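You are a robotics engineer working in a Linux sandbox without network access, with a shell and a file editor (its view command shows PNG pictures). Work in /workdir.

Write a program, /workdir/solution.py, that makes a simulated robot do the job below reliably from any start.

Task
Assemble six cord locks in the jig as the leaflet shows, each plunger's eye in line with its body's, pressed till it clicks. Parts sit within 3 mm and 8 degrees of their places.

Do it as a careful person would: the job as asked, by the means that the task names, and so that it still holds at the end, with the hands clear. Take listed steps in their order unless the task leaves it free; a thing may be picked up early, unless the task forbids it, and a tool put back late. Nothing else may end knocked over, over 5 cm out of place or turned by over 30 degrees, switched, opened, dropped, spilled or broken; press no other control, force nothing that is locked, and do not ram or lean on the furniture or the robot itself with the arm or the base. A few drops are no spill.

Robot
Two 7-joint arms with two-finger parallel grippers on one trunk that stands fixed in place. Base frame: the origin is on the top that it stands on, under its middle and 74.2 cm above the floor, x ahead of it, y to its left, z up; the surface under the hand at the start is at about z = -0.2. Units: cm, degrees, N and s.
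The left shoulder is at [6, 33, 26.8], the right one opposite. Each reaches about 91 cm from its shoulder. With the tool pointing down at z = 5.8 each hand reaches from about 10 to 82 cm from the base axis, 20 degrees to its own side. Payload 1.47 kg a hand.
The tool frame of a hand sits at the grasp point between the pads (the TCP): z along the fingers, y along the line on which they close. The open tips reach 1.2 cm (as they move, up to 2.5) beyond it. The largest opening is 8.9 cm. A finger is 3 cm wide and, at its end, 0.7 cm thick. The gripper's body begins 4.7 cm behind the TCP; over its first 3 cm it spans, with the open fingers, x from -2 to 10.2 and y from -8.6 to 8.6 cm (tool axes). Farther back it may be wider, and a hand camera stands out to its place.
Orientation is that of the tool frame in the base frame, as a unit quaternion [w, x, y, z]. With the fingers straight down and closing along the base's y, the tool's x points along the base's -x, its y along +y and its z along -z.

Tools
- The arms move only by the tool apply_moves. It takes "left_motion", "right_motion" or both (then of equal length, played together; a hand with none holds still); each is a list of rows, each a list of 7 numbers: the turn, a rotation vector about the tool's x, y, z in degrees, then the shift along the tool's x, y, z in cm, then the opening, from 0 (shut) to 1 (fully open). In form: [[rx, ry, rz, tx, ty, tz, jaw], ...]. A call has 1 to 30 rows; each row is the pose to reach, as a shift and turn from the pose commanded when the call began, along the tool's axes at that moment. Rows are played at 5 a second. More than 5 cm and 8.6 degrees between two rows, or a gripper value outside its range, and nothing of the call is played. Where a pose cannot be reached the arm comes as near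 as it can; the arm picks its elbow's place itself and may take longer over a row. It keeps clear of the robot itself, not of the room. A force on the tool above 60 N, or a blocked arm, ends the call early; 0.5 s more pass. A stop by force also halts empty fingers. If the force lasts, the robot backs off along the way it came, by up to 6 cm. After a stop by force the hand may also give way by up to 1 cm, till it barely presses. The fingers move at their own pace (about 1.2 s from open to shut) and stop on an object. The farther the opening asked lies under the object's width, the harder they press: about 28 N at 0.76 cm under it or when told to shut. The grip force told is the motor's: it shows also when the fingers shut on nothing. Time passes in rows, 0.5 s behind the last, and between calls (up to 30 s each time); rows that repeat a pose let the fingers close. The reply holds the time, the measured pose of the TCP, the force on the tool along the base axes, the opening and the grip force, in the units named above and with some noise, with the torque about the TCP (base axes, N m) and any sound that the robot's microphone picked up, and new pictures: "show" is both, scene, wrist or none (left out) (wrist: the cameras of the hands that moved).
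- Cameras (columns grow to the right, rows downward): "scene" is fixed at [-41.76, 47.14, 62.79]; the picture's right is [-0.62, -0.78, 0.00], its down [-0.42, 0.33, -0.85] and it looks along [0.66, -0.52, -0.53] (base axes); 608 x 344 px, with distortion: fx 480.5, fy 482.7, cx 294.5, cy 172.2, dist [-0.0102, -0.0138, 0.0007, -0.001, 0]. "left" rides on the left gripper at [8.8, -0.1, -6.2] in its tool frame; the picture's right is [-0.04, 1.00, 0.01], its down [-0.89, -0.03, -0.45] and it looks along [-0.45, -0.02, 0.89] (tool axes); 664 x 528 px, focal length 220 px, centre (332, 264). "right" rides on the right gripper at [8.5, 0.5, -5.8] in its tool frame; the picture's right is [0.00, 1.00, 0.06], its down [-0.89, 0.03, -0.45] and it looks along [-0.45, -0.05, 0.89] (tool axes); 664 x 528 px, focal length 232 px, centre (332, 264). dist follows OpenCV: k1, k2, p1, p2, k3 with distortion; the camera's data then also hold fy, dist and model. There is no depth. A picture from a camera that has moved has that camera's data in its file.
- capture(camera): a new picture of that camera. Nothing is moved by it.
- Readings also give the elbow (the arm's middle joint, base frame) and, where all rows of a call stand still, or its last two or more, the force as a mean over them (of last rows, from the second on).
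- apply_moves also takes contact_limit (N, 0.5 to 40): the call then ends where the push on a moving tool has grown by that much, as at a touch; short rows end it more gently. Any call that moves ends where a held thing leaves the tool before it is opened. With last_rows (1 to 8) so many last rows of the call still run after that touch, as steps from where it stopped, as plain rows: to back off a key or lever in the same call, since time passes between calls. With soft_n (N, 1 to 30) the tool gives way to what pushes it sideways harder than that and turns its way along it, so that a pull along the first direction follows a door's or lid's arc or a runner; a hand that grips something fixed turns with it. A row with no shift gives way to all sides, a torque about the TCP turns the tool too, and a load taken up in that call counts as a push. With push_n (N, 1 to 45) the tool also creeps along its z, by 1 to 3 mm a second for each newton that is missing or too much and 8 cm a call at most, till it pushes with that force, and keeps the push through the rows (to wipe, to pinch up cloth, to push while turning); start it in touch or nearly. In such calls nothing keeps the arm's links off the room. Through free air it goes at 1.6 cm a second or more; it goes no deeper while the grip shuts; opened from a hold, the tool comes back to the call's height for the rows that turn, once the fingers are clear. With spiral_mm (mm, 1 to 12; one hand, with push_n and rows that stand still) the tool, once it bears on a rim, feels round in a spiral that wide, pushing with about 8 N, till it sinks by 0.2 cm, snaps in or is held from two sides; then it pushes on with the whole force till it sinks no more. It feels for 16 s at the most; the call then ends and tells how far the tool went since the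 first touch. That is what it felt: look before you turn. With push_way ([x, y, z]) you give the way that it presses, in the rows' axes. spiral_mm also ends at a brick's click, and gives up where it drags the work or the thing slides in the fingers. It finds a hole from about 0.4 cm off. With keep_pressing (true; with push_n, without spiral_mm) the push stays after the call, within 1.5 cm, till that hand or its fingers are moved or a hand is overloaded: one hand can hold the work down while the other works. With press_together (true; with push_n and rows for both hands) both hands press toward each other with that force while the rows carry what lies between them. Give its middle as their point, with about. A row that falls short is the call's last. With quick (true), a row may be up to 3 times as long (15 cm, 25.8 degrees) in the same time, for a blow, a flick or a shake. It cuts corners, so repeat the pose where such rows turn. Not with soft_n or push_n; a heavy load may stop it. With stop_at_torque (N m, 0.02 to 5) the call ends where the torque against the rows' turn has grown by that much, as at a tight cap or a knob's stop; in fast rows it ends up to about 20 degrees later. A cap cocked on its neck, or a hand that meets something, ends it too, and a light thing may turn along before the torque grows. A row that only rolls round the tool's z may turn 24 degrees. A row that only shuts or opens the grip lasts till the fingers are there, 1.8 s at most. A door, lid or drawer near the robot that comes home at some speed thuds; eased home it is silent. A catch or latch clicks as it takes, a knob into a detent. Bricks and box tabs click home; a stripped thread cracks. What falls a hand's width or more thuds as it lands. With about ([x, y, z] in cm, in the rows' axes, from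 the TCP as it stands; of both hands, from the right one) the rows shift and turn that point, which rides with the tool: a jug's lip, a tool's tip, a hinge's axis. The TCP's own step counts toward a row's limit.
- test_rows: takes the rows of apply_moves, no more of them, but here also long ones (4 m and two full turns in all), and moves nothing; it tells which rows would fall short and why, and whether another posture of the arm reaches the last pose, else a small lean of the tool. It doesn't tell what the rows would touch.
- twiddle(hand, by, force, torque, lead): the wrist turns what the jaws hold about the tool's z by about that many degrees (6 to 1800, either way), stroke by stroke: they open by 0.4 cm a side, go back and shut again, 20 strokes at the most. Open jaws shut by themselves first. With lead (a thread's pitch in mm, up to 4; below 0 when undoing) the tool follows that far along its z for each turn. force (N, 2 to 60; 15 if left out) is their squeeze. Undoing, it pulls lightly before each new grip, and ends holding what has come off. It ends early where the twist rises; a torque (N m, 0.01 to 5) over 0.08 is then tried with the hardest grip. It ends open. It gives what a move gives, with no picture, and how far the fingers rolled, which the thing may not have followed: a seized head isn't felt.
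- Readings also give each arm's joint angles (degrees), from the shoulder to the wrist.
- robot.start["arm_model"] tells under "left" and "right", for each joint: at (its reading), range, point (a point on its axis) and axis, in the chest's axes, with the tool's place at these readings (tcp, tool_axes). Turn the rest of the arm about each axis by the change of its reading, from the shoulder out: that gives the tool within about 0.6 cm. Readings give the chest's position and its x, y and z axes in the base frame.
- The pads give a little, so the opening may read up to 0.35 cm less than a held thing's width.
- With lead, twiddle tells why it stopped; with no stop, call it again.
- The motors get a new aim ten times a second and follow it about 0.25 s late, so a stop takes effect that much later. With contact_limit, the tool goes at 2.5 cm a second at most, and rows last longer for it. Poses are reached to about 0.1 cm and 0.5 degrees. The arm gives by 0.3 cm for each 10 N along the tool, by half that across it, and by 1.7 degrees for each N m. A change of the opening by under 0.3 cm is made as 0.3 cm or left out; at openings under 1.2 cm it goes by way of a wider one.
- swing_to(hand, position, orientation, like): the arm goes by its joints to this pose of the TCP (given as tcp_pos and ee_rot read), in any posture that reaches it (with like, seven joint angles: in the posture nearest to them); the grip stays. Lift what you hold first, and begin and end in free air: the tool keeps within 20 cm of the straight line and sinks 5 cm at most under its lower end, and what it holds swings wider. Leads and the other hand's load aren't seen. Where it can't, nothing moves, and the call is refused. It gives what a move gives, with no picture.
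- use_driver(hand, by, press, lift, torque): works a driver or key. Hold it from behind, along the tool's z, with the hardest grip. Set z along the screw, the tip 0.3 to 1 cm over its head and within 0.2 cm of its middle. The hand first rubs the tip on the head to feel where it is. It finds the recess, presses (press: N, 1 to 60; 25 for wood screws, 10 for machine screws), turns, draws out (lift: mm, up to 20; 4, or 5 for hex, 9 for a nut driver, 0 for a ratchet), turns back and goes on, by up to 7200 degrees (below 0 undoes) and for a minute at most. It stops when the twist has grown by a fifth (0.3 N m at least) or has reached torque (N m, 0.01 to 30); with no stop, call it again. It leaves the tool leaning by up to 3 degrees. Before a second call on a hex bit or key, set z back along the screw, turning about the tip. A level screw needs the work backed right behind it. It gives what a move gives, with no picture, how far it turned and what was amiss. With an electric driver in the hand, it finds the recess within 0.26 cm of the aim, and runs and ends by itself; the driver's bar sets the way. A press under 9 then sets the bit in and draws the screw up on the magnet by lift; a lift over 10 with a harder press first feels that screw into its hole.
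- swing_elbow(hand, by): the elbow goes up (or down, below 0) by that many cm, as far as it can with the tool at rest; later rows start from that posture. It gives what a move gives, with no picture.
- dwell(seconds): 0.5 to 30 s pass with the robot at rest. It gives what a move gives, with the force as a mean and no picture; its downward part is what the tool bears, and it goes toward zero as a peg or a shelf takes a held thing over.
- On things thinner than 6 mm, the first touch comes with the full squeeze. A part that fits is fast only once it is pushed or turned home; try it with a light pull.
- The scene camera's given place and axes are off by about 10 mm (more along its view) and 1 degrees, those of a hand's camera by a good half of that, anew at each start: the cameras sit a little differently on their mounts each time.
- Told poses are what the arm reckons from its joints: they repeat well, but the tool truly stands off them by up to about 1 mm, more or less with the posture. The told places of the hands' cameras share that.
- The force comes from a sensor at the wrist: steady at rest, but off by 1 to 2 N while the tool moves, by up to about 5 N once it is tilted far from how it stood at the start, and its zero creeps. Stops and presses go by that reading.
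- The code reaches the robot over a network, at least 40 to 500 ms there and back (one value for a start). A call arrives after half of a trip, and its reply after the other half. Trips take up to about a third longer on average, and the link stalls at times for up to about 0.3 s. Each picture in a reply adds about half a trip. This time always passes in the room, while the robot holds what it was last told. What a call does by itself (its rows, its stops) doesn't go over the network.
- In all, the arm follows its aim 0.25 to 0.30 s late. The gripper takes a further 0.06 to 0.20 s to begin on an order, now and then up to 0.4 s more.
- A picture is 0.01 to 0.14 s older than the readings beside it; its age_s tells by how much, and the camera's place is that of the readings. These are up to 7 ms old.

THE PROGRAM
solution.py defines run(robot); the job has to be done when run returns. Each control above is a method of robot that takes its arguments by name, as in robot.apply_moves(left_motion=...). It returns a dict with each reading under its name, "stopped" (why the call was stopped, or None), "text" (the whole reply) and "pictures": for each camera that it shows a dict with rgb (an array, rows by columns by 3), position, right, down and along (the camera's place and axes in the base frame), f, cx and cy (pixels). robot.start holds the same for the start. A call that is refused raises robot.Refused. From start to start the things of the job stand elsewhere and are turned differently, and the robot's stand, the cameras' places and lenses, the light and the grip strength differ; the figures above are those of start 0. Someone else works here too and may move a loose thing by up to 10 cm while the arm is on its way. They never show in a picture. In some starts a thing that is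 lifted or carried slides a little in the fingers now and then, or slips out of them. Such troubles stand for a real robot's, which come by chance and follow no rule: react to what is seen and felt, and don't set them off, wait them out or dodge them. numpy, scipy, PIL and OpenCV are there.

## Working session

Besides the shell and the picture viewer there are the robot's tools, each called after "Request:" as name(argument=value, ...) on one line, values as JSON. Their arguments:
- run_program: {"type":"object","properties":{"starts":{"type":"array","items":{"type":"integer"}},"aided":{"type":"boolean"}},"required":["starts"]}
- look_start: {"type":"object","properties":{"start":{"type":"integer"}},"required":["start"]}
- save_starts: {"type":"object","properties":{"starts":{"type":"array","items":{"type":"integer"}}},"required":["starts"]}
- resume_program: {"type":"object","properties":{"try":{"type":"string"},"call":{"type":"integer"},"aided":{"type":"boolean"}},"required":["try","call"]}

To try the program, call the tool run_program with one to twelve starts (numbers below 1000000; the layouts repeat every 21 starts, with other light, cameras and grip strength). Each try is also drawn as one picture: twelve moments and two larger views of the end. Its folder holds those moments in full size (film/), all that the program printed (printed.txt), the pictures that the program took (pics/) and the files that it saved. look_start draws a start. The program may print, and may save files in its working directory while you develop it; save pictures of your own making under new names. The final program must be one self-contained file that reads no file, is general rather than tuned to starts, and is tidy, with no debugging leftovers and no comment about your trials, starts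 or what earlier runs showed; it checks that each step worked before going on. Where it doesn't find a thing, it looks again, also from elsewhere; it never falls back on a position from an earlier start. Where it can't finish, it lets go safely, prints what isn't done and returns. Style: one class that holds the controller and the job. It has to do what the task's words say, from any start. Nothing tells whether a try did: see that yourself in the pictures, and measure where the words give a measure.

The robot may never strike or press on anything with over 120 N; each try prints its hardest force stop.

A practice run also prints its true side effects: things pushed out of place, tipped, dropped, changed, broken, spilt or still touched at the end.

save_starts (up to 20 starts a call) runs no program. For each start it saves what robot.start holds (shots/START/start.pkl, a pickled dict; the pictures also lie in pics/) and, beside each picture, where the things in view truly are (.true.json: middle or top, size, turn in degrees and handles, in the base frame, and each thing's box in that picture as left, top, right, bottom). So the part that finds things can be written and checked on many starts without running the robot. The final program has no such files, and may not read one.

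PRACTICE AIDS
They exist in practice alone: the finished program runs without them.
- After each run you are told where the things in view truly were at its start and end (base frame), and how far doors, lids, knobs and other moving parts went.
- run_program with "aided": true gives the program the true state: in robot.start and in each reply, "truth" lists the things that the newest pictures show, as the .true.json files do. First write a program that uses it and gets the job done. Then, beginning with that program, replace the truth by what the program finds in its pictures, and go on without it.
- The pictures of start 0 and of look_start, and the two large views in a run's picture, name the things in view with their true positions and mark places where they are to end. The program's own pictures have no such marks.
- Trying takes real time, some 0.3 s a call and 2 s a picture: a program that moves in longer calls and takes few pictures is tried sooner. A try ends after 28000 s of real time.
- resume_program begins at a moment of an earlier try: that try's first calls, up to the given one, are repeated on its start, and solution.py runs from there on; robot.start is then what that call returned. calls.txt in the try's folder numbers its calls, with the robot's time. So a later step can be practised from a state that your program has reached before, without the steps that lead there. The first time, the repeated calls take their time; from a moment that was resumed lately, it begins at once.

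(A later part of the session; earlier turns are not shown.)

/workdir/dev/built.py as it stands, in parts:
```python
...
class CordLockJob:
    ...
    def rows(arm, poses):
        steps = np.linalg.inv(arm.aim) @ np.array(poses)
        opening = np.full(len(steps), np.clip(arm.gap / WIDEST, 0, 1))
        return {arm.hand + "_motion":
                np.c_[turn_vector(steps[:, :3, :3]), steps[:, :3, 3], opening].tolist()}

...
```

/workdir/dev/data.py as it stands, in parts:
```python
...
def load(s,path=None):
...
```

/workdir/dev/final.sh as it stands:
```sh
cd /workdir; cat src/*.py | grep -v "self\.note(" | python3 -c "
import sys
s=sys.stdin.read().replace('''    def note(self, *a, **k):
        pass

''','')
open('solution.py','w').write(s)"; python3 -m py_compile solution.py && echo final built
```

```bash
cd /workdir && sed -n 1640,1960p dev/final_v3.py
```

```text
        self.slide(arm, raised(arm.aim, HOVER), 1)

    def set_down(self, arm, goal):
        """Put the held part on the bench, feeling for it."""
        pose = goal @ np.linalg.inv(arm.load.pose)
        self.hover(arm, pose)
        self.lower(arm, raised(pose, -0.3), 0.8)
        return self.let_go(arm)

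    def jig_seen_in(self, views, hidden=()):
        return self.fit(JIG, self.jig.pose, self.scale, views, (0.08, 0.08, 0.08, 0.1, 0.1, 0.1, 0),
                        (3, 2, 2), self.racks + self.part_boxes() + list(hidden))[0]

    def insert(self, part, plan, nest):
        """Bring the held part over its nest and feel it in, trying beside the aim where it meets the rim."""
        arm = plan.arm
        self.hover(arm, plan.goal @ np.linalg.inv(arm.load.pose))
        view = self.look(arm)
        part.pose = self.tool_pose(arm) @ arm.load.pose
        goal = self.jig_seen_in([view], [self.part_box(part)]) @ np.linalg.inv(self.jig.pose) @ plan.goal
        depth = self.nest_pose(nest)[2, 3] + RIMS[part.kind] * self.scale - plan.goal[2, 3]
        past, along = PAST[part.kind], unit(np.cross(arm.aim[:3, 1], Z))
        for x, y, yaw in AIMS:
            pose = (pose_of(x * along + y * arm.aim[:3, 1] - past * Z) @ spun(goal, yaw * (part.kind == "body"))
                    @ np.linalg.inv(arm.load.pose))
            short = self.lower(arm, pose, past + depth + 0.3, PUSHES[part.kind])
            if short - past < 0.45 * depth:
                return self.let_go(arm)
            self.slide(arm, raised(arm.aim, max(past + depth + 0.3 - short, 0.4)), 0.3)
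        self.setbacks.append((arm, plan.pose))
        raise RuntimeError(f"the {part.kind} would not go in")

    def examine(self, part):
        """Look at a body or plunger in its nest: how far it is turned and stands proud; None if it is not seen."""
        views = self.views_of(part)
        others = [self.part_box(known) for known in self.parts if known is not part and known.kind != "spring"]
        starts = spun(raised(self.nest_pose(part.nest), SEATS[part.kind][0] * self.scale), np.arange(-90, 90, 15))
        fits = [self.fit(SHAPES[part.kind], start, self.scale, views, (0.15, 0.15, 0.3, 1, 1, 10, 0),
                         (4, 3, 2, 2, 2), self.screens() + others) for start in (part.pose, *starts)]
        pose, _, quality = max(fits, key=lambda fit: fit[2])
        part.pose = self.jig.pose @ np.linalg.inv(self.jig_seen_in(views)) @ pose
        off = np.linalg.inv(self.nest_pose(part.nest)) @ part.pose
        if quality < 0.35 or tilt(off) > 10 or np.linalg.norm(off[:2, 3]) > 0.4:
            return None
        return wrap(angle_about(Z, X, off[:3, 0]), 180), off[2, 3] - SEATS[part.kind][0] * self.scale

    def from_above(self, part, gaps, depth):
        """The easiest pose in which upright fingers reach that far below the top of a fitted part."""
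        top = self.middle(part) + SHAPES[part.kind].half[2] * self.scale * Z
        yaws = np.array([yaw for yaw in range(0, 360, 15) if not depth or abs(wrap(yaw, 180)) > 50])
        poses = pose_of(top + (self.tip_reach(gaps[0]) - depth) * Z,
                        turn(Z, yaws + angle_about(Z, X, part.pose[:3, 0])) @ POINTING_DOWN)
        options = [Record(arm=arm, pose=pose,
                          cost=cost + np.linalg.norm(pose - arm.aim, axis=0) @ [0.2, 0.2, 0, 0.02])
                   for arm in self.arms.values()
                   for pose, cost in zip(poses, self.crowding(arm, poses, gaps, self.obstacles(*part.nest.parts)))
                   if np.isfinite(cost)]
        option = next(self.easiest(options), None)
        if not option:
            raise RuntimeError(f"no hand can get at nest {part.nest.number}")
        arm = option.arm
        arm.gap = gaps[-1]
        self.hover(arm, option.pose)
        return arm, self.jig_seen_in([self.look(arm)]) @ np.linalg.inv(self.jig.pose) @ option.pose

    def straighten(self, part, by, proud):
        """Turn a fitted part about its axis, and push it down where it stands proud."""
        width = 2 * HOLDS[part.kind][0][1] * self.scale
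        arm, pose = self.from_above(part, (width, width + 0.7), 0.45)
        self.take_hold(arm, part, pose, width)
        arm.load = None
        self.parts.append(part)
        self.close_in(arm, spun(pose, -by), contact_limit=2 * TOUCH)
        if proud > 0.2:
            self.lower(arm, raised(spun(pose, -by), -proud), proud, PUSHES[part.kind])
        self.release(arm, width)
        part.pose = spun(part.pose, by)

    def count_parts(self, nest):
        """How many of its parts a nest shows from above: a coloured rim, a pale coil in it, a head on it."""
        foot = self.nest_pose(nest)
        view = self.look_at(foot[:3, 3] + 2.3 * Z, 12)
        if not view:
            raise RuntimeError(f"no camera can look into nest {nest.number}")
        rings = [level(ring(radius), height) for radius, height in
                 ((0.66, 2.57), (0.12, 1.45), (0.36, 1.45), (0.42, 1.45), (0.48, 1.45))]
        points = placed(self.jig_seen_in([view]) @ nest.seat, np.array(rings) * self.scale)
        rim, middle, *coil = np.float32(self.pick_pixels(view.rgb, self.project(view, points)))
        tint, bright = np.log(np.median(rim, axis=0) + 10) @ TINTS[nest.colour], rim.max(1).mean() + 1
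        head, coil = middle.max(1).mean() / bright, (np.min(coil, 2).max(0).mean() - middle.min(1).mean()) / bright
        return 0 if tint < 0.4 else 3 if head > 0.8 else 2 if coil > 0.08 else 1

    def press(self, nest):
        """Push the plunger down with the shut fingertips, harder and harder, till it clicks."""
        arm, pose = self.from_above(nest.parts[-1], (0,), 0)
        clicks, motion, drifted = self.clicks, arm.hand + "_motion", np.zeros(3)
        self.lower(arm, raised(pose, -0.1), 0.5)
        for force in PRESSES:
            drift = (pose[:3, 3] - self.tool_pose(arm)[:3, 3]) @ pose[:3, :3] * [1, 1, 0]
            if force <= 45:
                self.reply = self.robot.apply_moves(**{motion: [[0, 0, 0, *drift, 0]] * 10}, push_n=force)
            else:
                self.reply = self.robot.apply_moves(**{motion: [[0, 0, 0, *(drift + 0.2 * Z), 0]] * 10})
            drifted += drift
            self.listen()
            if self.clicks > clicks or self.reply["stopped"]:
                break
        slack = -drifted - (0.034 * force + 0.15) * Z
        shifts = [*np.linspace(slack / 6, slack, 6), slack - Z] if not self.reply["stopped"] else [-Z]
        self.reply = self.robot.apply_moves(**{motion: [[0, 0, 0, *shift, 0] for shift in shifts]})
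        self.arrived(arm, [self.told_pose(arm)])
        self.slide(arm, raised(arm.aim, HOVER))

    # ----------------------------------------------------------------- the job

    def survey(self):
        """Find the jig, read the leaflet, and note where the racks and the parts are."""
        if not self.take_bearings():
            raise RuntimeError("the jig and its leaflet were not found")
        self.scan_bench()
        colours = self.read_leaflet()
        for x in (18, -10, 8, 26, 0):
            if not colours:
                self.keep(self.look_at(placed(self.leaflet.pose, np.array([[x, 6, 1]]))[0], 15))
                self.find_leaflet(self.calibrate())
                colours = self.read_leaflet()
        if not colours:
            raise RuntimeError("the leaflet could not be read")
        self.nests = [Record(number=i + 1, colour=colour, parts=[], checked=0, clicked=False, yaws={},
                             seat=pose_of((NESTS[i] - NEST_DEPTH * Z) * self.scale))
                      for i, colour in enumerate(colours)]
        self.last_seen = self.jig.pose[:3, 3]
        self.find_racks()
        for arm in self.arms.values():
            self.set_gap(arm, 2.6)
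        self.take_stock(self.views, self.bench())
        if not self.all_known():
            self.search_bench()

    def distance(self, part, place):
        return np.linalg.norm((self.middle(part) - place)[:2])

    def choose(self, kind, nest):
        """The loose part to be moved next, and whether it is for the nest or only in its way."""
        loose = [part for part in self.parts if not part.nest]
        for part in loose:
            if (self.floor(self.middle(part)) > self.table + 1 and self.tries_at(self.middle(part)) < 4
                    and self.distance(part, self.nest_pose(nest)[:3, 3]) < 3.5):
                return part, False
        suited = [part for part in loose if part.kind == kind and part.colour in (nest.colour, "steel")]
        if not suited:
            raise RuntimeError(f"no {kind} was found for nest {nest.number}")

        def merit(part):
            room = clearance(self.middle(part)[None], 0, self.obstacles(part)[1:])
            return min(room, 2.5) - self.tries_at(self.middle(part)) - self.distance(part, self.last_seen) / 300

        return max(suited, key=merit), True

    def inspect(self, part):
        """Have a close look at a loose part; return the part as it is now seen, and the pictures."""
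        self.last_seen = self.middle(part)
        self.tried.append(self.last_seen)
        views = self.views_of(part)
        self.forget(part)
        spots = [spot.place for spot in self.find_spots(views, self.last_seen, (4, 4))
                 if spot.colour == part.colour and self.distance(part, spot.place) < 1
                 and (spot.wiry or part.kind != "spring")]
        seen = self.identify(part.colour, spots[0] if spots else self.last_seen - 0.5 * Z, views, part)
        if seen.kind != part.kind or seen.quality < (0.22 if spots else 0.4) or part.kind == "spring" and not spots:
            raise RuntimeError(f"the {part.kind} is not where it was")
        self.parts.append(seen)
        return seen, views

    def fit_part(self, kind, nest):
        """Put a part of a kind into a nest, or else move something so that the next go can."""
        part, wanted = self.choose(kind, nest)
        part, views = self.inspect(part)
        plan = self.plan_next_move(part, nest) if wanted else None
        if not plan or plan.cost > EASY and tilt(part.pose) > 45:
            aside = self.plan_setting_aside(part, nest if wanted else None)
            if aside and (not plan or aside.cost < plan.cost - 1.5):
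                plan = aside
        near = [other for other in self.parts
                if other is not part and not other.nest and self.distance(other, self.last_seen) < 4]
        if not plan and near:
            part, views = self.inspect(min(near, key=lambda other: self.tries_at(self.middle(other))
                                           + self.distance(other, self.last_seen)))
            plan = self.plan_setting_aside(part, None)
        if not plan:
            raise RuntimeError(f"there is no room to grip the {part.kind}")
        self.pick_up(part, plan.grip, views)
        self.last_seen = plan.goal[:3, 3]
        if plan.nest:
            self.enter(nest, self.insert(part, plan, nest))
        else:
            part.pose = self.set_down(plan.arm, plan.goal)
            self.parts.append(part)
            self.tried = [place for place in self.tried if self.distance(part, place) > 1.5]

    def enter(self, nest, pose=None):
        """Note that the next part is in a nest."""
        kind = KINDS[len(nest.parts)]
        if pose is None or kind == "spring":
            pose = raised(self.nest_pose(nest), (0.2 if kind == "spring" else SEATS[kind][0]) * self.scale)
        nest.parts.append(Record(kind=kind, colour="steel" if kind == "spring" else nest.colour,
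                                 pose=pose, nest=nest, turns=0))
        self.parts.append(nest.parts[-1])

    def strike_off(self, nest, count):
        """Note that a nest holds no more than so many parts."""
        for part in nest.parts[count:]:
            self.forget(part)
        nest.parts, nest.checked = nest.parts[:count], min(nest.checked, count)

    def check(self, nest):
        """See that the next part in a nest sits as it should, and put it straight if it does not."""
        part = nest.parts[nest.checked]
        seen = self.count_parts(nest) > 1 if part.kind == "spring" else self.examine(part)
        if not seen:
            self.strike_off(nest, nest.checked)
            raise RuntimeError(f"the {part.kind} is not seen in nest {nest.number}")
        if part.kind != "spring":
            nest.yaws[part.kind], proud = seen
            by = (nest.yaws["body"] / 2 if part.kind == "plunger" else 0) - nest.yaws[part.kind]
            if (abs(by) > 2.5 + 0.5 * part.turns or proud > 0.2) and part.turns < 4 and not nest.clicked:
                part.turns += 1
                return self.straighten(part, by, proud)
        if part.kind == "body":
            mouth = placed(np.linalg.inv(self.jig.pose) @ part.pose, 2.3 * Z[None])[0]
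            nest.seat[:2, 3] = mouth[:2]
        nest.checked += 1

    def go_on_with(self, nest):
        """Do the next thing that a nest needs."""
        clicks = self.clicks
        try:
            if nest.checked < len(nest.parts):
                self.check(nest)
            elif len(nest.parts) < len(KINDS):
                self.fit_part(KINDS[len(nest.parts)], nest)
            else:
                nest.checked -= 1
                self.press(nest)
        finally:
            nest.clicked |= self.clicks > clicks and len(nest.parts) == len(KINDS)

    def make_safe(self):
        """Put back what a hand holds, and lift the hands clear."""
        for arm in self.arms.values():
            if arm.aim[2, 3] < self.table + 9:
                if not arm.load:
                    self.set_gap(arm, max(arm.gap, self.reply[arm.hand + "_finger_gap"] + 0.5))
                self.slide(arm, raised(arm.aim, HOVER), 1)
            if arm.load:
                self.last_seen = self.set_down(arm, arm.load.origin @ arm.load.pose)[:3, 3]

    def recover(self, nest, everywhere):
        """After a mishap, see what the nest holds and where the loose parts are."""
        self.make_safe()
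        if nest.parts and not nest.clicked:
            count = self.count_parts(nest)
            self.strike_off(nest, count)
            if count == len(nest.parts) + 1:
                self.enter(nest)
        self.search_near(self.last_seen)
        if everywhere or not self.all_known():
            self.search_bench()

    def attempt(self, step, *details):
        """Do a step, and tell whether it went without a mishap."""
        try:
            step(*details)
            return True
        except (RuntimeError, ValueError, cv2.error, self.robot.Refused) as mishap:
            print("Mishap:", mishap)
            return False

    def build_up(self, nest, count):
        """Work at a nest till it holds so many parts, all checked and the last one clicked, or give up."""
        mishaps, well = 0, True
        for _ in range(24):
            if nest.checked >= count and (count < len(KINDS) or nest.clicked) or mishaps > 7:
                return
            if well and not any(arm.load for arm in self.arms.values()):
                well = self.attempt(self.go_on_with, nest)
            else:
                well = self.attempt(self.recover, nest, mishaps in (3, 6))
            mishaps += not well

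    def report(self):
        for nest in self.nests:
            if len(nest.parts) < len(KINDS):
                print(f"Not done: nest {nest.number} has no {KINDS[len(nest.parts)]}.")
            elif not nest.clicked:
                print(f"Not done: the plunger in nest {nest.number} has not clicked.")
            elif nest.checked < len(KINDS) or np.ptp([0, *nest.yaws.values()]) > 8:
                print(f"Not done: the eyes in nest {nest.number} are not seen to be in line.")
            else:
                print(f"Done: the {nest.colour} cord lock in nest {nest.number}.")

    def assemble(self):
        if self.attempt(self.survey):
            for count, _, nest in itertools.product((1, 2, 3), range(2), self.nests):
                self.build_up(nest, count)
        else:
            print("Not done: no cord lock has been assembled.")
        self.attempt(self.make_safe)
        for arm in self.arms.values():
            self.attempt(self.park, arm)
        self.report()


def run(robot):
    CordLockJob(robot).assemble()
```

```bash
cd /workdir && sh dev/final.sh && cmp solution.py dev/final_v3.py && echo same; awk 'length>120' solution.py | wc -l; grep -n -i "note(\|truth\|pickle\|open(\|imread\|np.load\|trial run\|start [0-9]" solution.py; python3 -m pyflakes solution.py 2>/dev/null; ls runs | tail -5; python3 -c "
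print([s%21 for s in (30030,31081,32134,33185,34237,35289,36342,37395,38446,39497,40550,41583)])"
```

```text
final built
same
0
046_start15754
046_start17858
046_start25212
047_start15754
047_start25212
[0, 1, 4, 5, 7, 9, 12, 15, 16, 17, 20, 3]
```

Request:
run_program(starts=[30030,31081,32134,33185,34237,35289,36342,37395,38446,39497,40550,41583])

```text
start 30030: the program ran to its end; ended at 1844 s after 866 calls; force stops 0; side effects: none; picture: runs/048_start30030/film.png
truly, at the start (base frame, cm): cord lock body middle [34.3, -27.5, 1.1], turned -164.0 degrees; small spring middle [26.9, 27.7, 0.4], turned 83.0 degrees; cord lock body middle [16.0, 11.2, 1.1], turned 127.0 degrees; cord lock body middle [8.3, -6.9, 1.1], turned -130.0 degrees; cord lock body middle [2.6, 9.6, 1.1], turned 50.0 degrees; cord lock body middle [44.3, -16.5, 1.1], turned 9.0 degrees; small spring middle [41.4, 13.8, 0.4], turned -4.0 degrees; cord lock body middle [26.2, -21.4, 1.1], turned 176.0 degrees; loose plunger middle [28.2, -1.9, 0.4], turned 166.0 degrees; loose plunger middle [18.6, 31.4, 0.4], turned 150.0 degrees; loose plunger middle [12.4, 6.0, 0.4], turned 107.0 degrees; loose plunger middle [33.9, 8.8, 0.4], turned 128.0 degrees; loose plunger middle [25.7, 37.5, 0.4], turned 139.0 degrees; loose plunger middle [19.8, -12.4, 0.4], turned 97.0 degrees; spring rack middle [34.2, -5.9, 1.9], turned -92.0 degrees; leaflet middle [56.1, 7.2, 14.1], turned -83.0 degrees
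truly, at the end (base frame, cm): cord lock body middle [24.8, 6.5, 1.6], turned -85.0 degrees; cord lock body middle [25.1, 2.7, 1.6], turned 95.0 degrees; cord lock body middle [24.4, 10.2, 1.6], turned -85.0 degrees; cord lock body middle [24.1, 13.9, 1.6], turned -85.0 degrees; cord lock body middle [23.5, 21.3, 1.6], turned -85.0 degrees; cord lock body middle [23.8, 17.6, 1.6], turned 95.0 degrees; loose plunger middle [24.8, 6.5, 2.9], turned 95.0 degrees; loose plunger middle [23.8, 17.6, 2.9], turned 97.0 degrees; loose plunger middle [24.1, 13.9, 2.9], turned 95.0 degrees; loose plunger middle [24.4, 10.2, 2.9], turned 92.0 degrees; loose plunger middle [23.5, 21.3, 2.9], turned -84.0 degrees; loose plunger middle [25.1, 2.7, 2.9], turned -85.0 degrees
Mishap: the part slipped out of the fingers
Mishap: the part slipped out of the fingers
Done: the blue cord lock in nest 1.
Done: the red cord lock in nest 2.
Done: the yellow cord lock in nest 3.
Done: the yellow cord lock in nest 4.
Done: the blue cord lock in nest 5.
Done: the red cord lock in nest 6.

start 31081: the program ran to its end; ended at 1526 s after 685 calls; force stops 0; side effects: none; picture: runs/048_start31081/film.png
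truly, at the start (base frame, cm): cord lock body middle [31.5, -35.1, 0.7], turned -123.0 degrees; small spring middle [25.0, -7.2, 0.0], turned 92.0 degrees; cord lock body middle [30.7, -15.4, 0.7], turned 104.0 degrees; cord lock body middle [49.0, -17.9, 0.7], turned 61.0 degrees; small spring middle [20.0, 1.5, 0.0], turned -144.0 degrees; cord lock body middle [50.7, -27.4, 0.7], turned -145.0 degrees; small spring middle [32.4, 4.2, 0.0], turned -171.0 degrees; cord lock body middle [23.4, 9.1, 0.7], turned -89.0 degrees; small spring middle [34.4, -5.0, 0.0], turned 135.0 degrees; cord lock body middle [13.9, -1.1, 0.7], turned -178.0 degrees; small spring middle [22.5, -21.0, 0.0], turned 67.0 degrees; loose plunger middle [46.6, 7.9, 0.0], turned -100.0 degrees; loose plunger middle [25.9, 20.4, 0.0], turned 168.0 degrees; loose plunger middle [19.7, -7.1, 0.0], turned 112.0 degrees; loose plunger middle [39.3, 24.8, 0.0], turned 133.0 degrees; loose plunger middle [27.2, 29.5, 0.0], turned -98.0 degrees
truly, at the end (base frame, cm): cord lock body middle [30.4, -8.1, 1.3], turned 99.0 degrees; cord lock body middle [28.6, 3.4, 1.3], turned 98.0 degrees; cord lock body middle [29.2, -0.4, 1.3], turned -82.0 degrees; cord lock body middle [29.8, -4.3, 1.3], turned 99.0 degrees; loose plunger middle [27.5, 11.1, 2.6], turned 97.0 degrees; loose plunger middle [28.1, 7.3, 2.6], turned -83.0 degrees; loose plunger middle [28.6, 3.4, 2.6], turned 98.0 degrees; loose plunger middle [29.2, -0.4, 2.6], turned 99.0 degrees; loose plunger middle [29.8, -4.3, 2.6], turned 98.0 degrees; loose plunger middle [30.4, -8.1, 2.6], turned -81.0 degrees
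Done: the blue cord lock in nest 1.
Done: the red cord lock in nest 2.
Done: the yellow cord lock in nest 3.
Done: the yellow cord lock in nest 4.
Done: the blue cord lock in nest 5.
Done: the red cord lock in nest 6.

start 32134: the program ran to its end; ended at 1767 s after 811 calls; force stops 0; side effects: none; picture: runs/048_start32134/film.png
truly, at the start (base frame, cm): cord lock body middle [17.4, -50.7, 0.8], turned -41.0 degrees; cord lock body middle [38.1, -47.6, 0.8], turned -109.0 degrees; small spring middle [47.8, -31.0, 0.2], turned -163.0 degrees; cord lock body middle [16.7, -31.5, 0.8], turned 54.0 degrees; cord lock body middle [25.9, -53.6, 0.8], turned -5.0 degrees; cord lock body middle [45.1, -56.8, 0.8], turned -118.0 degrees; small spring middle [35.7, -34.5, 0.2], turned 150.0 degrees; cord lock body middle [48.0, -48.8, 0.8], turned -125.0 degrees; loose plunger middle [35.2, -1.9, 0.2], turned -32.0 degrees; loose plunger middle [15.9, -26.0, 0.2], turned 29.0 degrees; loose plunger middle [24.4, -16.8, 0.2], turned -107.0 degrees; loose plunger middle [44.4, -11.9, 0.2], turned 79.0 degrees; loose plunger middle [16.3, -10.7, 0.2], turned 38.0 degrees; loose plunger middle [22.9, -51.5, 0.2], turned -160.0 degrees; plunger rack middle [38.9, -16.9, 1.6], turned -29.0 degrees; leaflet middle [62.6, -22.3, 12.5], turned -84.0 degrees
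truly, at the end (base frame, cm): cord lock body middle [28.4, -18.3, 1.3], turned 98.0 degrees; cord lock body middle [31.1, -35.9, 1.3], turned -81.0 degrees; cord lock body middle [29.5, -25.3, 1.3], turned 98.0 degrees; cord lock body middle [30.0, -28.8, 1.3], turned 99.0 degrees; cord lock body middle [30.6, -32.4, 1.3], turned -82.0 degrees; cord lock body middle [28.9, -21.8, 1.3], turned -81.0 degrees; loose plunger middle [30.6, -32.4, 2.6], turned -80.0 degrees; loose plunger middle [31.1, -35.9, 2.6], turned -78.0 degrees; loose plunger middle [30.0, -28.8, 2.6], turned -79.0 degrees; loose plunger middle [29.5, -25.3, 2.6], turned -82.0 degrees; loose plunger middle [28.4, -18.3, 2.6], turned 98.0 degrees; loose plunger middle [28.9, -21.8, 2.6], turned -82.0 degrees
Mishap: the fingers did not close on the body
Mishap: the part slipped out of the fingers
Done: the blue cord lock in nest 1.
Done: the red cord lock in nest 2.
Done: the yellow cord lock in nest 3.
Done: the yellow cord lock in nest 4.
Done: the blue cord lock in nest 5.
Done: the red cord lock in nest 6.

start 33185: the program ran to its end; ended at 1423 s after 718 calls; force stops 0; side effects: none; picture: runs/048_start33185/film.png
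truly, at the start (base frame, cm): cord lock body middle [32.5, -30.9, 1.1], turned 142.0 degrees; small spring middle [23.1, -18.7, 0.2], turned 110.0 degrees; cord lock body middle [16.1, -28.8, 1.1], turned 101.0 degrees; cord lock body middle [32.3, -23.2, 1.1], turned -92.0 degrees; cord lock body middle [5.8, -7.9, 1.1], turned -60.0 degrees; small spring middle [31.3, -20.1, 0.4], turned 141.0 degrees; cord lock body middle [44.6, -32.3, 1.1], turned 82.0 degrees; cord lock body middle [32.7, -5.1, 1.1], turned -150.0 degrees; small spring middle [33.2, -11.6, 0.4], turned 77.0 degrees; loose plunger middle [31.3, 17.5, 0.4], turned -68.0 degrees; loose plunger middle [34.6, 25.1, 0.4], turned 84.0 degrees; loose plunger middle [19.8, 0.7, 0.4], turned 39.0 degrees; loose plunger middle [44.4, -17.7, 0.4], turned 179.0 degrees; loose plunger middle [21.1, -7.3, 0.4], turned 25.0 degrees; loose plunger middle [45.6, -8.6, 0.4], turned -104.0 degrees; leaflet middle [60.3, -15.5, 13.3], turned -90.0 degrees
truly, at the end (base frame, cm): cord lock body middle [27.7, 6.6, 1.7], turned -88.0 degrees; small spring middle [27.8, -1.2, 1.3], turned -96.0 degrees; cord lock body middle [27.8, -1.2, 1.7], turned -89.0 degrees; cord lock body middle [27.7, 2.7, 1.7], turned 91.0 degrees; loose plunger middle [28.0, -9.0, 3.0], turned -87.0 degrees; loose plunger middle [27.7, 2.7, 3.0], turned -90.0 degrees; loose plunger middle [27.8, -1.2, 3.0], turned 93.0 degrees; loose plunger middle [27.9, -5.1, 3.0], turned -88.0 degrees; loose plunger middle [27.7, 6.6, 3.0], turned -89.0 degrees; loose plunger middle [28.1, -12.9, 3.0], turned -87.0 degrees
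Mishap: the body is not where it was
Done: the yellow cord lock in nest 1.
Done: the blue cord lock in nest 2.
Done: the red cord lock in nest 3.
Done: the red cord lock in nest 4.
Done: the yellow cord lock in nest 5.
Done: the blue cord lock in nest 6.

start 34237: the program ran to its end; ended at 1768 s after 737 calls; force stops 0; side effects: none; picture: runs/048_start34237/film.png
truly, at the start (base frame, cm): cord lock body middle [19.5, 1.2, 0.6], turned -173.0 degrees; small spring middle [44.4, -20.3, 0.0], turned -23.0 degrees; cord lock body middle [22.8, -14.2, 0.6], turned -139.0 degrees; small spring middle [26.4, -29.4, 0.0], turned 100.0 degrees; cord lock body middle [5.5, -14.3, 0.6], turned 98.0 degrees; small spring middle [32.2, -21.6, 0.0], turned 51.0 degrees; cord lock body middle [42.3, -17.0, 0.6], turned -133.0 degrees; small spring middle [30.7, 3.7, 0.0], turned -32.0 degrees; cord lock body middle [13.8, 2.8, 0.6], turned 125.0 degrees; small spring middle [40.0, -28.7, 0.0], turned 157.0 degrees; cord lock body middle [44.1, -3.3, 0.6], turned 93.0 degrees; small spring middle [31.1, -16.3, 0.0], turned -131.0 degrees; loose plunger middle [32.1, -5.1, 0.0], turned -96.0 degrees; loose plunger middle [19.4, 15.6, 0.0], turned 73.0 degrees; loose plunger middle [42.4, 3.0, 0.0], turned -67.0 degrees; loose plunger middle [28.9, 6.7, 0.0], turned 164.0 degrees
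truly, at the end (base frame, cm): cord lock body middle [27.3, -9.4, 1.2], turned 95.0 degrees; cord lock body middle [26.9, -5.8, 1.2], turned 95.0 degrees; loose plunger middle [25.6, 8.7, 2.4], turned 97.0 degrees; loose plunger middle [25.9, 5.0, 2.4], turned -85.0 degrees; loose plunger middle [26.3, 1.5, 2.4], turned -83.0 degrees; loose plunger middle [26.6, -2.1, 2.4], turned 94.0 degrees; loose plunger middle [26.9, -5.8, 2.4], turned -84.0 degrees; loose plunger middle [27.3, -9.4, 2.4], turned -83.0 degrees
Mishap: the body is not where it was
Mishap: the part slipped out of the fingers
Done: the blue cord lock in nest 1.
Done: the red cord lock in nest 2.
Done: the yellow cord lock in nest 3.
Done: the yellow cord lock in nest 4.
Done: the blue cord lock in nest 5.
Done: the red cord lock in nest 6.

start 35289: the program ran to its end; ended at 1567 s after 719 calls; force stops 0; side effects: none; picture: runs/048_start35289/film.png
truly, at the start (base frame, cm): cord lock body middle [17.4, 12.9, 1.0], turned -86.0 degrees; small spring middle [20.0, -1.0, 0.3], turned 3.0 degrees; cord lock body middle [30.5, -5.5, 1.0], turned 14.0 degrees; small spring middle [35.6, 16.4, 0.3], turned -133.0 degrees; cord lock body middle [19.8, -6.1, 1.0], turned 48.0 degrees; small spring middle [31.2, -20.0, 0.3], turned -20.0 degrees; cord lock body middle [20.1, -29.5, 1.0], turned 32.0 degrees; small spring middle [27.9, -12.8, 0.1], turned -102.0 degrees; cord lock body middle [37.8, -23.8, 1.0], turned -80.0 degrees; small spring middle [31.4, -9.8, 0.3], turned 29.0 degrees; cord lock body middle [27.5, 5.5, 1.0], turned 156.0 degrees; small spring middle [41.5, 3.4, 0.3], turned -135.0 degrees; loose plunger middle [10.1, 3.9, 0.3], turned 170.0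 degrees; loose plunger middle [27.3, -8.5, 0.3], turned -78.0 degrees; loose plunger middle [24.6, -11.9, 0.3], turned -115.0 degrees; loose plunger middle [41.1, 29.1, 0.3], turned 133.0 degrees
truly, at the end (base frame, cm): cord lock body middle [24.4, 2.7, 1.6], turned 100.0 degrees; cord lock body middle [22.1, 14.7, 1.6], turned -79.0 degrees; cord lock body middle [22.9, 10.7, 1.6], turned 101.0 degrees; cord lock body middle [23.6, 6.6, 1.6], turned -79.0 degrees; cord lock body middle [21.3, 18.8, 1.6], turned 101.0 degrees; cord lock body middle [25.1, -1.4, 1.6], turned 102.0 degrees; loose plunger middle [21.3, 18.8, 3.0], turned 102.0 degrees; loose plunger middle [22.1, 14.7, 3.0], turned -79.0 degrees; loose plunger middle [23.6, 6.6, 3.0], turned 100.0 degrees; loose plunger middle [22.9, 10.7, 3.0], turned 102.0 degrees; loose plunger middle [24.4, 2.7, 3.0], turned -79.0 degrees; loose plunger middle [25.1, -1.4, 3.0], turned -80.0 degrees
Mishap: the body is not where it was
Done: the blue cord lock in nest 1.
Done: the red cord lock in nest 2.
Done: the yellow cord lock in nest 3.
Done: the yellow cord lock in nest 4.
Done: the blue cord lock in nest 5.
Done: the red cord lock in nest 6.

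start 36342: the program ran to its end; ended at 1486 s after 730 calls; force stops 0; side effects: none; picture: runs/048_start36342/film.png
truly, at the start (base frame, cm): cord lock body middle [14.8, -1.9, 0.3], turned -102.0 degrees; small spring middle [25.5, -8.5, -0.3], turned -170.0 degrees; cord lock body middle [5.5, -9.3, 0.3], turned 14.0 degrees; cord lock body middle [34.9, -9.2, 0.3], turned -177.0 degrees; cord lock body middle [20.9, -38.3, 0.3], turned 154.0 degrees; small spring middle [18.8, -18.9, -0.3], turned 1.0 degrees; cord lock body middle [36.2, -33.7, 0.3], turned -63.0 degrees; cord lock body middle [22.5, -26.8, 0.3], turned -35.0 degrees; small spring middle [19.5, -32.4, -0.3], turned -98.0 degrees; loose plunger middle [16.1, -16.8, -0.2], turned -138.0 degrees; loose plunger middle [34.7, -21.8, -0.3], turned 167.0 degrees; loose plunger middle [24.2, -13.7, -0.3], turned 123.0 degrees; loose plunger middle [33.7, 25.7, -0.3], turned -30.0 degrees; loose plunger middle [25.2, 7.7, 0.6], turned -27.0 degrees; loose plunger middle [41.0, 1.5, -0.3], turned -88.0 degrees; plunger rack middle [34.1, 3.9, 1.2], turned -102.0 degrees
truly, at the end (base frame, cm): cord lock body middle [25.1, 7.4, 0.9], turned -102.0 degrees; cord lock body middle [24.3, 3.6, 0.9], turned 78.0 degrees; cord lock body middle [22.8, -3.8, 0.9], turned -102.0 degrees; cord lock body middle [23.6, -0.1, 0.9], turned 78.0 degrees; cord lock body middle [22.0, -7.5, 0.9], turned -102.0 degrees; cord lock body middle [21.2, -11.2, 0.9], turned -102.0 degrees; loose plunger middle [25.1, 7.4, 2.2], turned 78.0 degrees; loose plunger middle [21.2, -11.2, 2.2], turned -103.0 degrees; loose plunger middle [22.8, -3.8, 2.2], turned -101.0 degrees; loose plunger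 middle [23.6, -0.1, 2.2], turned -101.0 degrees; loose plunger middle [22.0, -7.5, 2.2], turned 78.0 degrees; loose plunger middle [24.3, 3.6, 2.2], turned -106.0 degrees
Done: the blue cord lock in nest 1.
Done: the red cord lock in nest 2.
Done: the yellow cord lock in nest 3.
Done: the yellow cord lock in nest 4.
Done: the blue cord lock in nest 5.
Done: the red cord lock in nest 6.

start 37395: the program ran to its end; ended at 1627 s after 750 calls; force stops 0; side effects: none; picture: runs/048_start37395/film.png
truly, at the start (base frame, cm): cord lock body middle [49.8, -69.7, 0.2], turned -123.0 degrees; small spring middle [54.5, -43.5, -0.4], turned -166.0 degrees; cord lock body middle [39.6, -39.7, 0.2], turned -86.0 degrees; small spring middle [42.1, -11.4, -0.4], turned -80.0 degrees; cord lock body middle [45.4, -58.5, 0.2], turned -5.0 degrees; small spring middle [34.8, -11.8, -0.4], turned -73.0 degrees; cord lock body middle [50.6, -17.0, 0.2], turned -135.0 degrees; small spring middle [51.8, -65.1, -0.4], turned -12.0 degrees; cord lock body middle [40.8, -50.8, 0.2], turned 173.0 degrees; small spring middle [39.6, -57.1, -0.4], turned -163.0 degrees; cord lock body middle [43.2, -43.9, 0.2], turned 109.0 degrees; small spring middle [36.0, -36.1, -0.4], turned 25.0 degrees; loose plunger middle [26.3, -18.6, -0.3], turned -98.0 degrees; loose plunger middle [34.8, -30.7, -0.3], turned 152.0 degrees; loose plunger middle [39.7, -20.3, -0.3], turned 21.0 degrees; loose plunger middle [31.1, -44.7, -0.3], turned -74.0 degrees
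truly, at the end (base frame, cm): cord lock body middle [44.5, -36.5, 0.8], turned 126.0 degrees; cord lock body middle [38.4, -27.8, 0.8], turned -55.0 degrees; small spring middle [46.6, -39.3, 0.4], turned 167.0 degrees; cord lock body middle [42.5, -33.6, 0.8], turned -55.0 degrees; small spring middle [40.4, -30.7, 0.4], turned -39.0 degrees; cord lock body middle [40.4, -30.7, 0.8], turned -55.0 degrees; cord lock body middle [36.3, -24.9, 0.8], turned -55.0 degrees; cord lock body middle [46.6, -39.3, 0.8], turned 126.0 degrees; loose plunger middle [44.5, -36.5, 2.0], turned -54.0 degrees; loose plunger middle [46.6, -39.3, 2.0], turned 125.0 degrees; loose plunger middle [42.5, -33.6, 2.0], turned -53.0 degrees; loose plunger middle [40.4, -30.7, 2.0], turned -53.0 degrees; loose plunger middle [36.3, -24.9, 2.0], turned -57.0 degrees; loose plunger middle [38.4, -27.8, 2.0], turned -51.0 degrees
Done: the blue cord lock in nest 1.
Done: the red cord lock in nest 2.
Done: the yellow cord lock in nest 3.
Done: the yellow cord lock in nest 4.
Done: the blue cord lock in nest 5.
Done: the red cord lock in nest 6.

start 38446: the program ran to its end; ended at 1607 s after 755 calls; force stops 0; side effects: none; picture: runs/048_start38446/film.png
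truly, at the start (base frame, cm): cord lock body middle [31.7, -25.8, 1.0], turned 175.0 degrees; cord lock body middle [1.4, -20.6, 1.0], turned 70.0 degrees; cord lock body middle [1.0, -7.9, 1.0], turned -145.0 degrees; cord lock body middle [23.8, -24.7, 1.0], turned -59.0 degrees; small spring middle [38.1, -0.6, 0.3], turned -68.0 degrees; cord lock body middle [35.8, -25.4, 1.0], turned -68.0 degrees; loose plunger middle [27.8, 20.5, 0.3], turned 108.0 degrees; loose plunger middle [41.3, 25.8, 0.3], turned -50.0 degrees; loose plunger middle [25.0, 26.8, 0.3], turned 122.0 degrees; loose plunger middle [29.1, 7.2, 0.3], turned 51.0 degrees; loose plunger middle [45.6, 12.3, 0.3], turned 88.0 degrees; loose plunger middle [9.2, 14.6, 0.3], turned 171.0 degrees; leaflet middle [53.0, -11.3, 12.1], turned -101.0 degrees; plunger rack middle [33.9, 13.2, 0.4], turned -95.0 degrees; spring rack middle [31.7, -11.7, 0.4], turned -95.0 degrees; stock box middle [63.5, 29.7, 2.6], turned -86.0 degrees
truly, at the end (base frame, cm): cord lock body middle [23.2, 0.5, 1.6], turned 85.0 degrees; cord lock body middle [24.1, 11.7, 1.6], turned -95.0 degrees; cord lock body middle [23.8, 7.9, 1.6], turned -95.0 degrees; cord lock body middle [23.5, 4.2, 1.6], turned -95.0 degrees; cord lock body middle [24.5, 15.4, 1.6], turned 85.0 degrees; cord lock body middle [22.8, -3.2, 1.6], turned -95.0 degrees; loose plunger middle [23.2, 0.5, 2.8], turned -95.0 degrees; loose plunger middle [22.8, -3.2, 2.8], turned -94.0 degrees; loose plunger middle [23.8, 7.9, 2.8], turned -95.0 degrees; loose plunger middle [23.5, 4.2, 2.8], turned 85.0 degrees; loose plunger middle [24.5, 15.4, 2.8], turned -96.0 degrees; loose plunger middle [24.1, 11.7, 2.8], turned -96.0 degrees
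Mishap: the spring is not where it was
Done: the blue cord lock in nest 1.
Done: the red cord lock in nest 2.
Done: the yellow cord lock in nest 3.
Done: the yellow cord lock in nest 4.
Done: the blue cord lock in nest 5.
Done: the red cord lock in nest 6.

start 39497: the program ran to its end; ended at 2099 s after 933 calls; force stops 0; side effects: none; picture: runs/048_start39497/film.png
truly, at the start (base frame, cm): cord lock body middle [14.8, -18.8, 1.2], turned -139.0 degrees; small spring middle [45.6, 8.5, 0.5], turned 101.0 degrees; cord lock body middle [38.2, -28.0, 1.2], turned 121.0 degrees; small spring middle [36.3, -17.1, 0.5], turned 80.0 degrees; cord lock body middle [42.9, -0.8, 1.2], turned 127.0 degrees; small spring middle [39.9, -14.9, 0.5], turned 39.0 degrees; cord lock body middle [26.6, -21.7, 1.2], turned 121.0 degrees; small spring middle [18.0, -14.3, 0.5], turned -93.0 degrees; cord lock body middle [9.7, -11.3, 1.2], turned -125.0 degrees; small spring middle [31.5, -2.1, 0.5], turned -101.0 degrees; cord lock body middle [0.8, -17.2, 1.2], turned 54.0 degrees; small spring middle [33.7, -30.1, 0.5], turned -28.0 degrees; loose plunger middle [49.1, 1.2, 0.6], turned 2.0 degrees; loose plunger middle [18.6, -30.2, 0.6], turned -77.0 degrees; loose plunger middle [19.1, -0.2, 0.6], turned -78.0 degrees; loose plunger middle [19.1, -23.9, 0.6], turned -62.0 degrees
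truly, at the end (base frame, cm): cord lock body middle [27.7, -0.9, 1.8], turned 75.0 degrees; cord lock body middle [26.7, -4.7, 1.8], turned 75.0 degrees; cord lock body middle [25.7, -8.5, 1.8], turned -105.0 degrees; cord lock body middle [24.7, -12.3, 1.8], turned 75.0 degrees; cord lock body middle [23.6, -16.1, 1.8], turned 75.0 degrees; loose plunger middle [24.7, -12.3, 3.2], turned -105.0 degrees; loose plunger middle [27.7, -0.9, 3.2], turned -108.0 degrees; loose plunger middle [26.7, -4.7, 3.2], turned -104.0 degrees; loose plunger middle [25.7, -8.5, 3.2], turned -106.0 degrees; loose plunger middle [28.7, 2.9, 3.2], turned -104.0 degrees; loose plunger middle [23.6, -16.1, 3.2], turned -105.0 degrees
Mishap: the body is not where it was
Mishap: the part slipped out of the fingers
Mishap: the part slipped out of the fingers
Mishap: the part slipped out of the fingers
Mishap: the part slipped out of the fingers
Done: the yellow cord lock in nest 1.
Done: the blue cord lock in nest 2.
Done: the red cord lock in nest 3.
Done: the red cord lock in nest 4.
Done: the yellow cord lock in nest 5.
Done: the blue cord lock in nest 6.

start 40550: the program ran to its end; ended at 1547 s after 752 calls; force stops 0; side effects: none; picture: runs/048_start40550/film.png
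truly, at the start (base frame, cm): cord lock body middle [20.1, 10.1, 0.9], turned -64.0 degrees; small spring middle [28.0, -7.5, 0.3], turned 74.0 degrees; cord lock body middle [9.5, 1.1, 0.9], turned -74.0 degrees; small spring middle [30.4, 4.9, 0.3], turned -49.0 degrees; cord lock body middle [18.8, -3.9, 0.9], turned -82.0 degrees; small spring middle [30.1, 1.1, 0.3], turned 113.0 degrees; cord lock body middle [28.3, -27.1, 0.9], turned -2.0 degrees; small spring middle [39.9, -28.5, 0.3], turned -177.0 degrees; cord lock body middle [15.8, -16.4, 0.9], turned 126.0 degrees; small spring middle [41.2, 19.4, 0.3], turned 125.0 degrees; cord lock body middle [25.8, -10.4, 0.9], turned -18.0 degrees; small spring middle [24.8, -7.7, 0.3], turned 30.0 degrees; loose plunger middle [25.0, -24.6, 0.3], turned -176.0 degrees; loose plunger middle [40.0, 15.5, 0.3], turned -133.0 degrees; loose plunger middle [37.5, 32.4, 0.3], turned 47.0 degrees; loose plunger middle [52.0, 31.1, 0.3], turned -37.0 degrees
truly, at the end (base frame, cm): cord lock body middle [25.4, 3.7, 1.4], turned -94.0 degrees; cord lock body middle [26.1, 14.3, 1.4], turned 86.0 degrees; cord lock body middle [25.8, 10.7, 1.4], turned -93.0 degrees; cord lock body middle [25.6, 7.2, 1.4], turned 87.0 degrees; cord lock body middle [26.3, 17.7, 1.4], turned 86.0 degrees; cord lock body middle [25.2, 0.2, 1.4], turned 87.0 degrees; loose plunger middle [25.4, 3.7, 2.6], turned -93.0 degrees; loose plunger middle [26.1, 14.3, 2.6], turned 85.0 degrees; loose plunger middle [25.8, 10.7, 2.6], turned -92.0 degrees; loose plunger middle [25.6, 7.2, 2.6], turned -95.0 degrees; loose plunger middle [26.3, 17.7, 2.6], turned -94.0 degrees; loose plunger middle [25.2, 0.2, 2.6], turned -94.0 degrees
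Mishap: the body is not where it was
Done: the blue cord lock in nest 1.
Done: the red cord lock in nest 2.
Done: the yellow cord lock in nest 3.
Done: the yellow cord lock in nest 4.
Done: the blue cord lock in nest 5.
Done: the red cord lock in nest 6.

start 41583: the program ran to its end; ended at 1464 s after 751 calls; force stops 0; side effects: none; picture: runs/048_start41583/film.png
truly, at the start (base frame, cm): cord lock body middle [30.6, -16.2, 0.8], turned 165.0 degrees; small spring middle [42.5, -1.1, 0.2], turned -139.0 degrees; cord lock body middle [31.0, -12.8, 0.8], turned 82.0 degrees; small spring middle [20.3, -15.5, 0.2], turned -71.0 degrees; cord lock body middle [31.8, -27.3, 0.8], turned -127.0 degrees; small spring middle [45.0, -15.0, 0.2], turned -5.0 degrees; cord lock body middle [25.8, -27.6, 0.8], turned 175.0 degrees; small spring middle [19.1, 2.3, 0.2], turned -162.0 degrees; small spring middle [20.1, -21.6, 0.2], turned 7.0 degrees; cord lock body middle [25.4, -9.3, 0.8], turned -40.0 degrees; small spring middle [32.5, -32.2, 0.2], turned 45.0 degrees; loose plunger middle [44.0, 25.5, 0.2], turned -34.0 degrees; loose plunger middle [23.7, 1.4, 0.2], turned -91.0 degrees; loose plunger middle [18.5, -6.6, 0.2], turned 79.0 degrees; loose plunger middle [43.2, 7.4, 0.2], turned 28.0 degrees; plunger rack middle [36.1, 15.2, 0.2], turned -94.0 degrees
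truly, at the end (base frame, cm): cord lock body middle [27.6, 1.0, 1.4], turned -88.0 degrees; cord lock body middle [27.8, -2.7, 1.4], turned -87.0 degrees; cord lock body middle [27.2, 8.5, 1.4], turned 92.0 degrees; cord lock body middle [27.4, 4.8, 1.4], turned -87.0 degrees; cord lock body middle [26.9, 15.8, 1.4], turned -87.0 degrees; cord lock body middle [27.1, 12.2, 1.4], turned 93.0 degrees; loose plunger middle [27.6, 1.0, 2.6], turned -87.0 degrees; loose plunger middle [27.1, 12.2, 2.6], turned 92.0 degrees; loose plunger middle [27.4, 4.8, 2.6], turned -86.0 degrees; loose plunger middle [27.2, 8.5, 2.6], turned 93.0 degrees; loose plunger middle [26.9, 15.8, 2.6], turned 91.0 degrees; loose plunger middle [27.8, -2.7, 2.6], turned -86.0 degrees
Done: the blue cord lock in nest 1.
Done: the red cord lock in nest 2.
Done: the yellow cord lock in nest 3.
Done: the yellow cord lock in nest 4.
Done: the blue cord lock in nest 5.
Done: the red cord lock in nest 6.
```

```bash
cd /workdir && ls runs/048_start33185 runs/048_start33185/film && ls runs/048_start33185/pics | wc -l && ls runs/048_start33185/pics | tail -8 && tail -5 runs/048_start33185/calls.txt && cat runs/048_start33185/pics/$(ls runs/048_start33185/pics | grep json | tail -1) | head -c 900
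```

```text
runs/048_start33185:
calls.txt
film
film.png
pics
printed.txt
solution.py

runs/048_start33185/film:
00_0s.png
01_39s.png
02_92s.png
03_129s.png
04_220s.png
05_348s.png
06_481s.png
07_737s.png
08_862s.png
09_1008s.png
10_1241s.png
11_1423s.png
444
762_right.json
762_right.png
772_right.json
772_right.png
774_right.json
774_right.png
776_right.json
776_right.png
714 1415.0 s apply_moves
715 1416.8 s apply_moves
716 1417.6 s apply_moves
717 1419.8 s apply_moves
718 1422.7 s swing_to
{"position": [27.64, -12.96, 16.19], "right": [-0.9973, -0.0629, 0.0385], "down": [-0.0316, 0.8351, 0.5492], "along": [-0.0667, 0.5464, -0.8349], "f": 229.9, "cx": 332.0, "cy": 264.0, "age_s": 0.053}
```

View /workdir/runs/048_start39497/film.png

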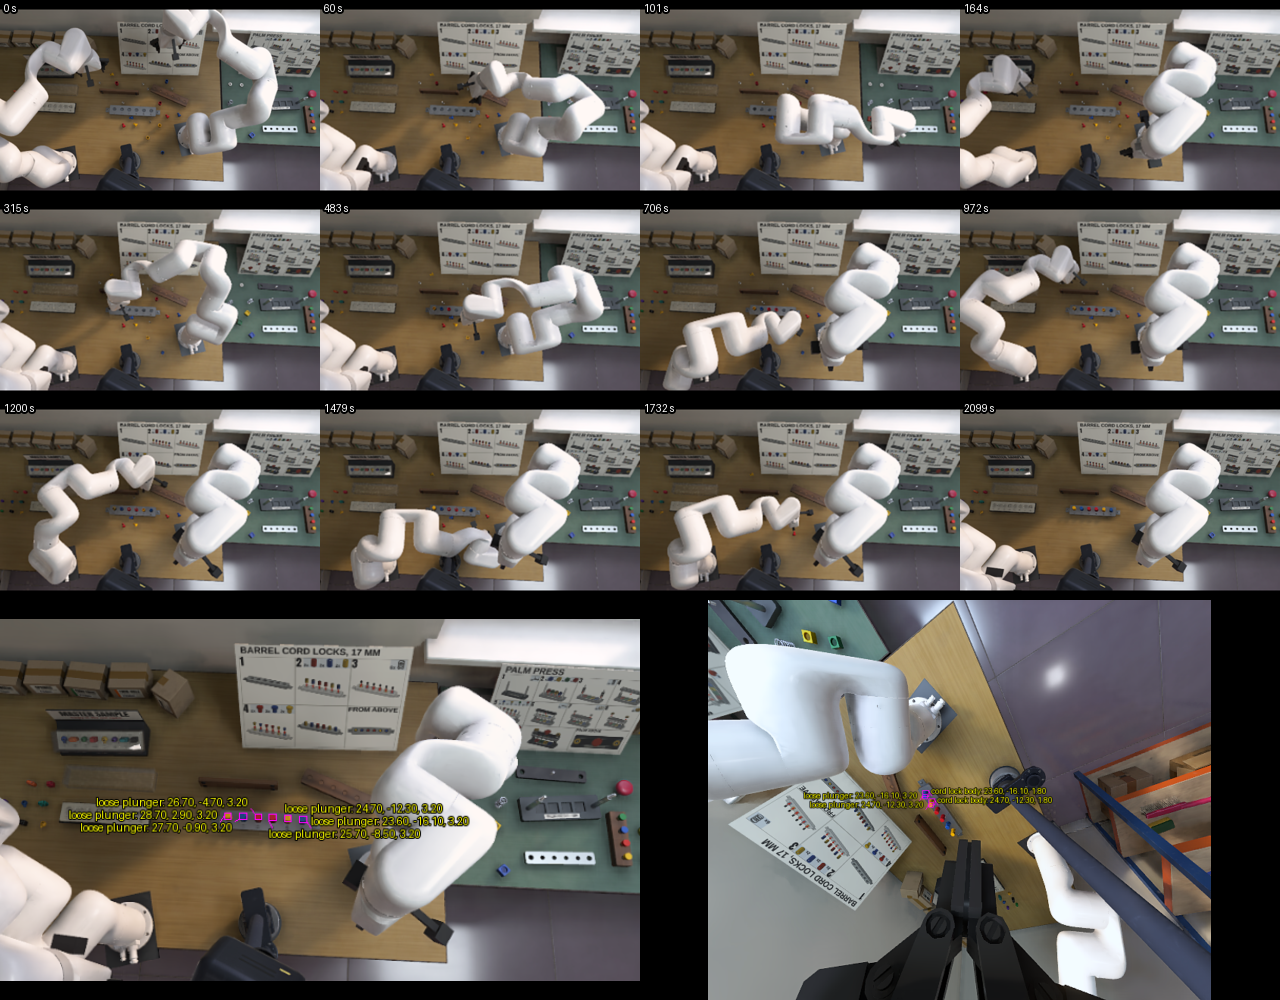

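```bash
cd /workdir && cat > dev/verify.py <<'EOF'
import sys, glob, json, cv2, numpy as np
def cam(p):
    j = json.load(open(p[:-4] + '.json')); return j
def virtual(p, target, right, f, size):
    """re-aim the picture at a target, with the picture's right along a given direction"""
    j = cam(p); R = np.array([j['right'], j['down'], j['along']]); eye = np.array(j['position'])
    z = target - eye; z /= np.linalg.norm(z); x = right - z * (right @ z); x /= np.linalg.norm(x); y = np.cross(z, x)
    u, v = np.meshgrid(np.arange(size[0]) - size[0] / 2, np.arange(size[1]) - size[1] / 2)
    d = (u[..., None] * x + v[..., None] * y + f * z) @ R.T
    px = np.float32(d[..., :2] / d[..., 2:].clip(1e-3) * j['f'] + [j['cx'], j['cy']])
    return cv2.remap(cv2.imread(p), px, None, cv2.INTER_CUBIC)
def plane(p, origin, x, y, size, step):
    j = cam(p); R = np.array([j['right'], j['down'], j['along']]); eye = np.array(j['position'])
    u, v = np.meshgrid(np.arange(size[0]) - size[0] / 2, np.arange(size[1]) - size[1] / 2)
    d = (origin + step * (u[..., None] * x + v[..., None] * y) - eye) @ R.T
    px = np.float32(d[..., :2] / d[..., 2:].clip(1e-3) * j['f'] + [j['cx'], j['cy']])
    return cv2.remap(cv2.imread(p), px, None, cv2.INTER_CUBIC)
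run, out = sys.argv[1], sys.argv[2]; rows = []
for spec in sys.argv[3:]:
    s, *n = spec.split(','); a, b = np.array([*map(float, n[:2]), 2.0]), np.array([*map(float, n[2:]), 2.0])
    P = sorted((p for p in glob.glob(f'runs/{run}_start{s}/pics/*.png') if 'scene' not in p), key=lambda p: int(p.split('/')[-1].split('_')[0]))
    P = [p for p in P if not p.split('/')[-1].startswith('000')]
    x = (b - a) / np.linalg.norm(b - a); back = np.cross([0, 0, 1], x)
    best = max(P[4:16], key=lambda p: (lambda im: np.mean((im.min(2) > 0.75 * im.max(2)) & (im.max(2) > 110)))(cv2.imread(p)[:330].astype(float)) * (np.dot(cam(p)['right'], x) > 0.3))
    sheet = cv2.imread(best)[20:340]
    end = np.vstack([plane(p, (a + b) / 2, x, -back, (664, 160), 0.04) for p in P[-3:-1]])
    cv2.putText(sheet, s, (5, 25), 0, 0.9, (0, 255, 0), 2)
    rows.append(np.hstack([sheet, end]))
cv2.imwrite(out, np.vstack(rows))
EOF
python3 dev/verify.py 048 pics/v48a.png 30030,23.5,21.3,25.1,2.7 31081,27.5,11.1,30.4,-8.1 32134,28.4,-18.3,31.1,-35.9 33185,27.7,6.6,28.1,-12.9
python3 dev/verify.py 048 pics/v48b.png 34237,25.6,8.7,27.3,-9.4 35289,21.3,18.8,25.1,-1.4 36342,25.1,7.4,21.2,-11.2 37395,36.3,-24.9,46.6,-39.3
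python3 dev/verify.py 048 pics/v48c.png 38446,24.5,15.4,22.8,-3.2 39497,28.7,2.9,23.6,-16.1 40550,26.3,17.7,25.2,0.2 41583,26.9,15.8,27.8,-2.7; ls -la pics/v48*
```

```text
-rw-r--r-- 1 agent agent 1990887 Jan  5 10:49 pics/v48a.png
-rw-r--r-- 1 agent agent 1945290 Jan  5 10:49 pics/v48b.png
-rw-r--r-- 1 agent agent 2094019 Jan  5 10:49 pics/v48c.png
```

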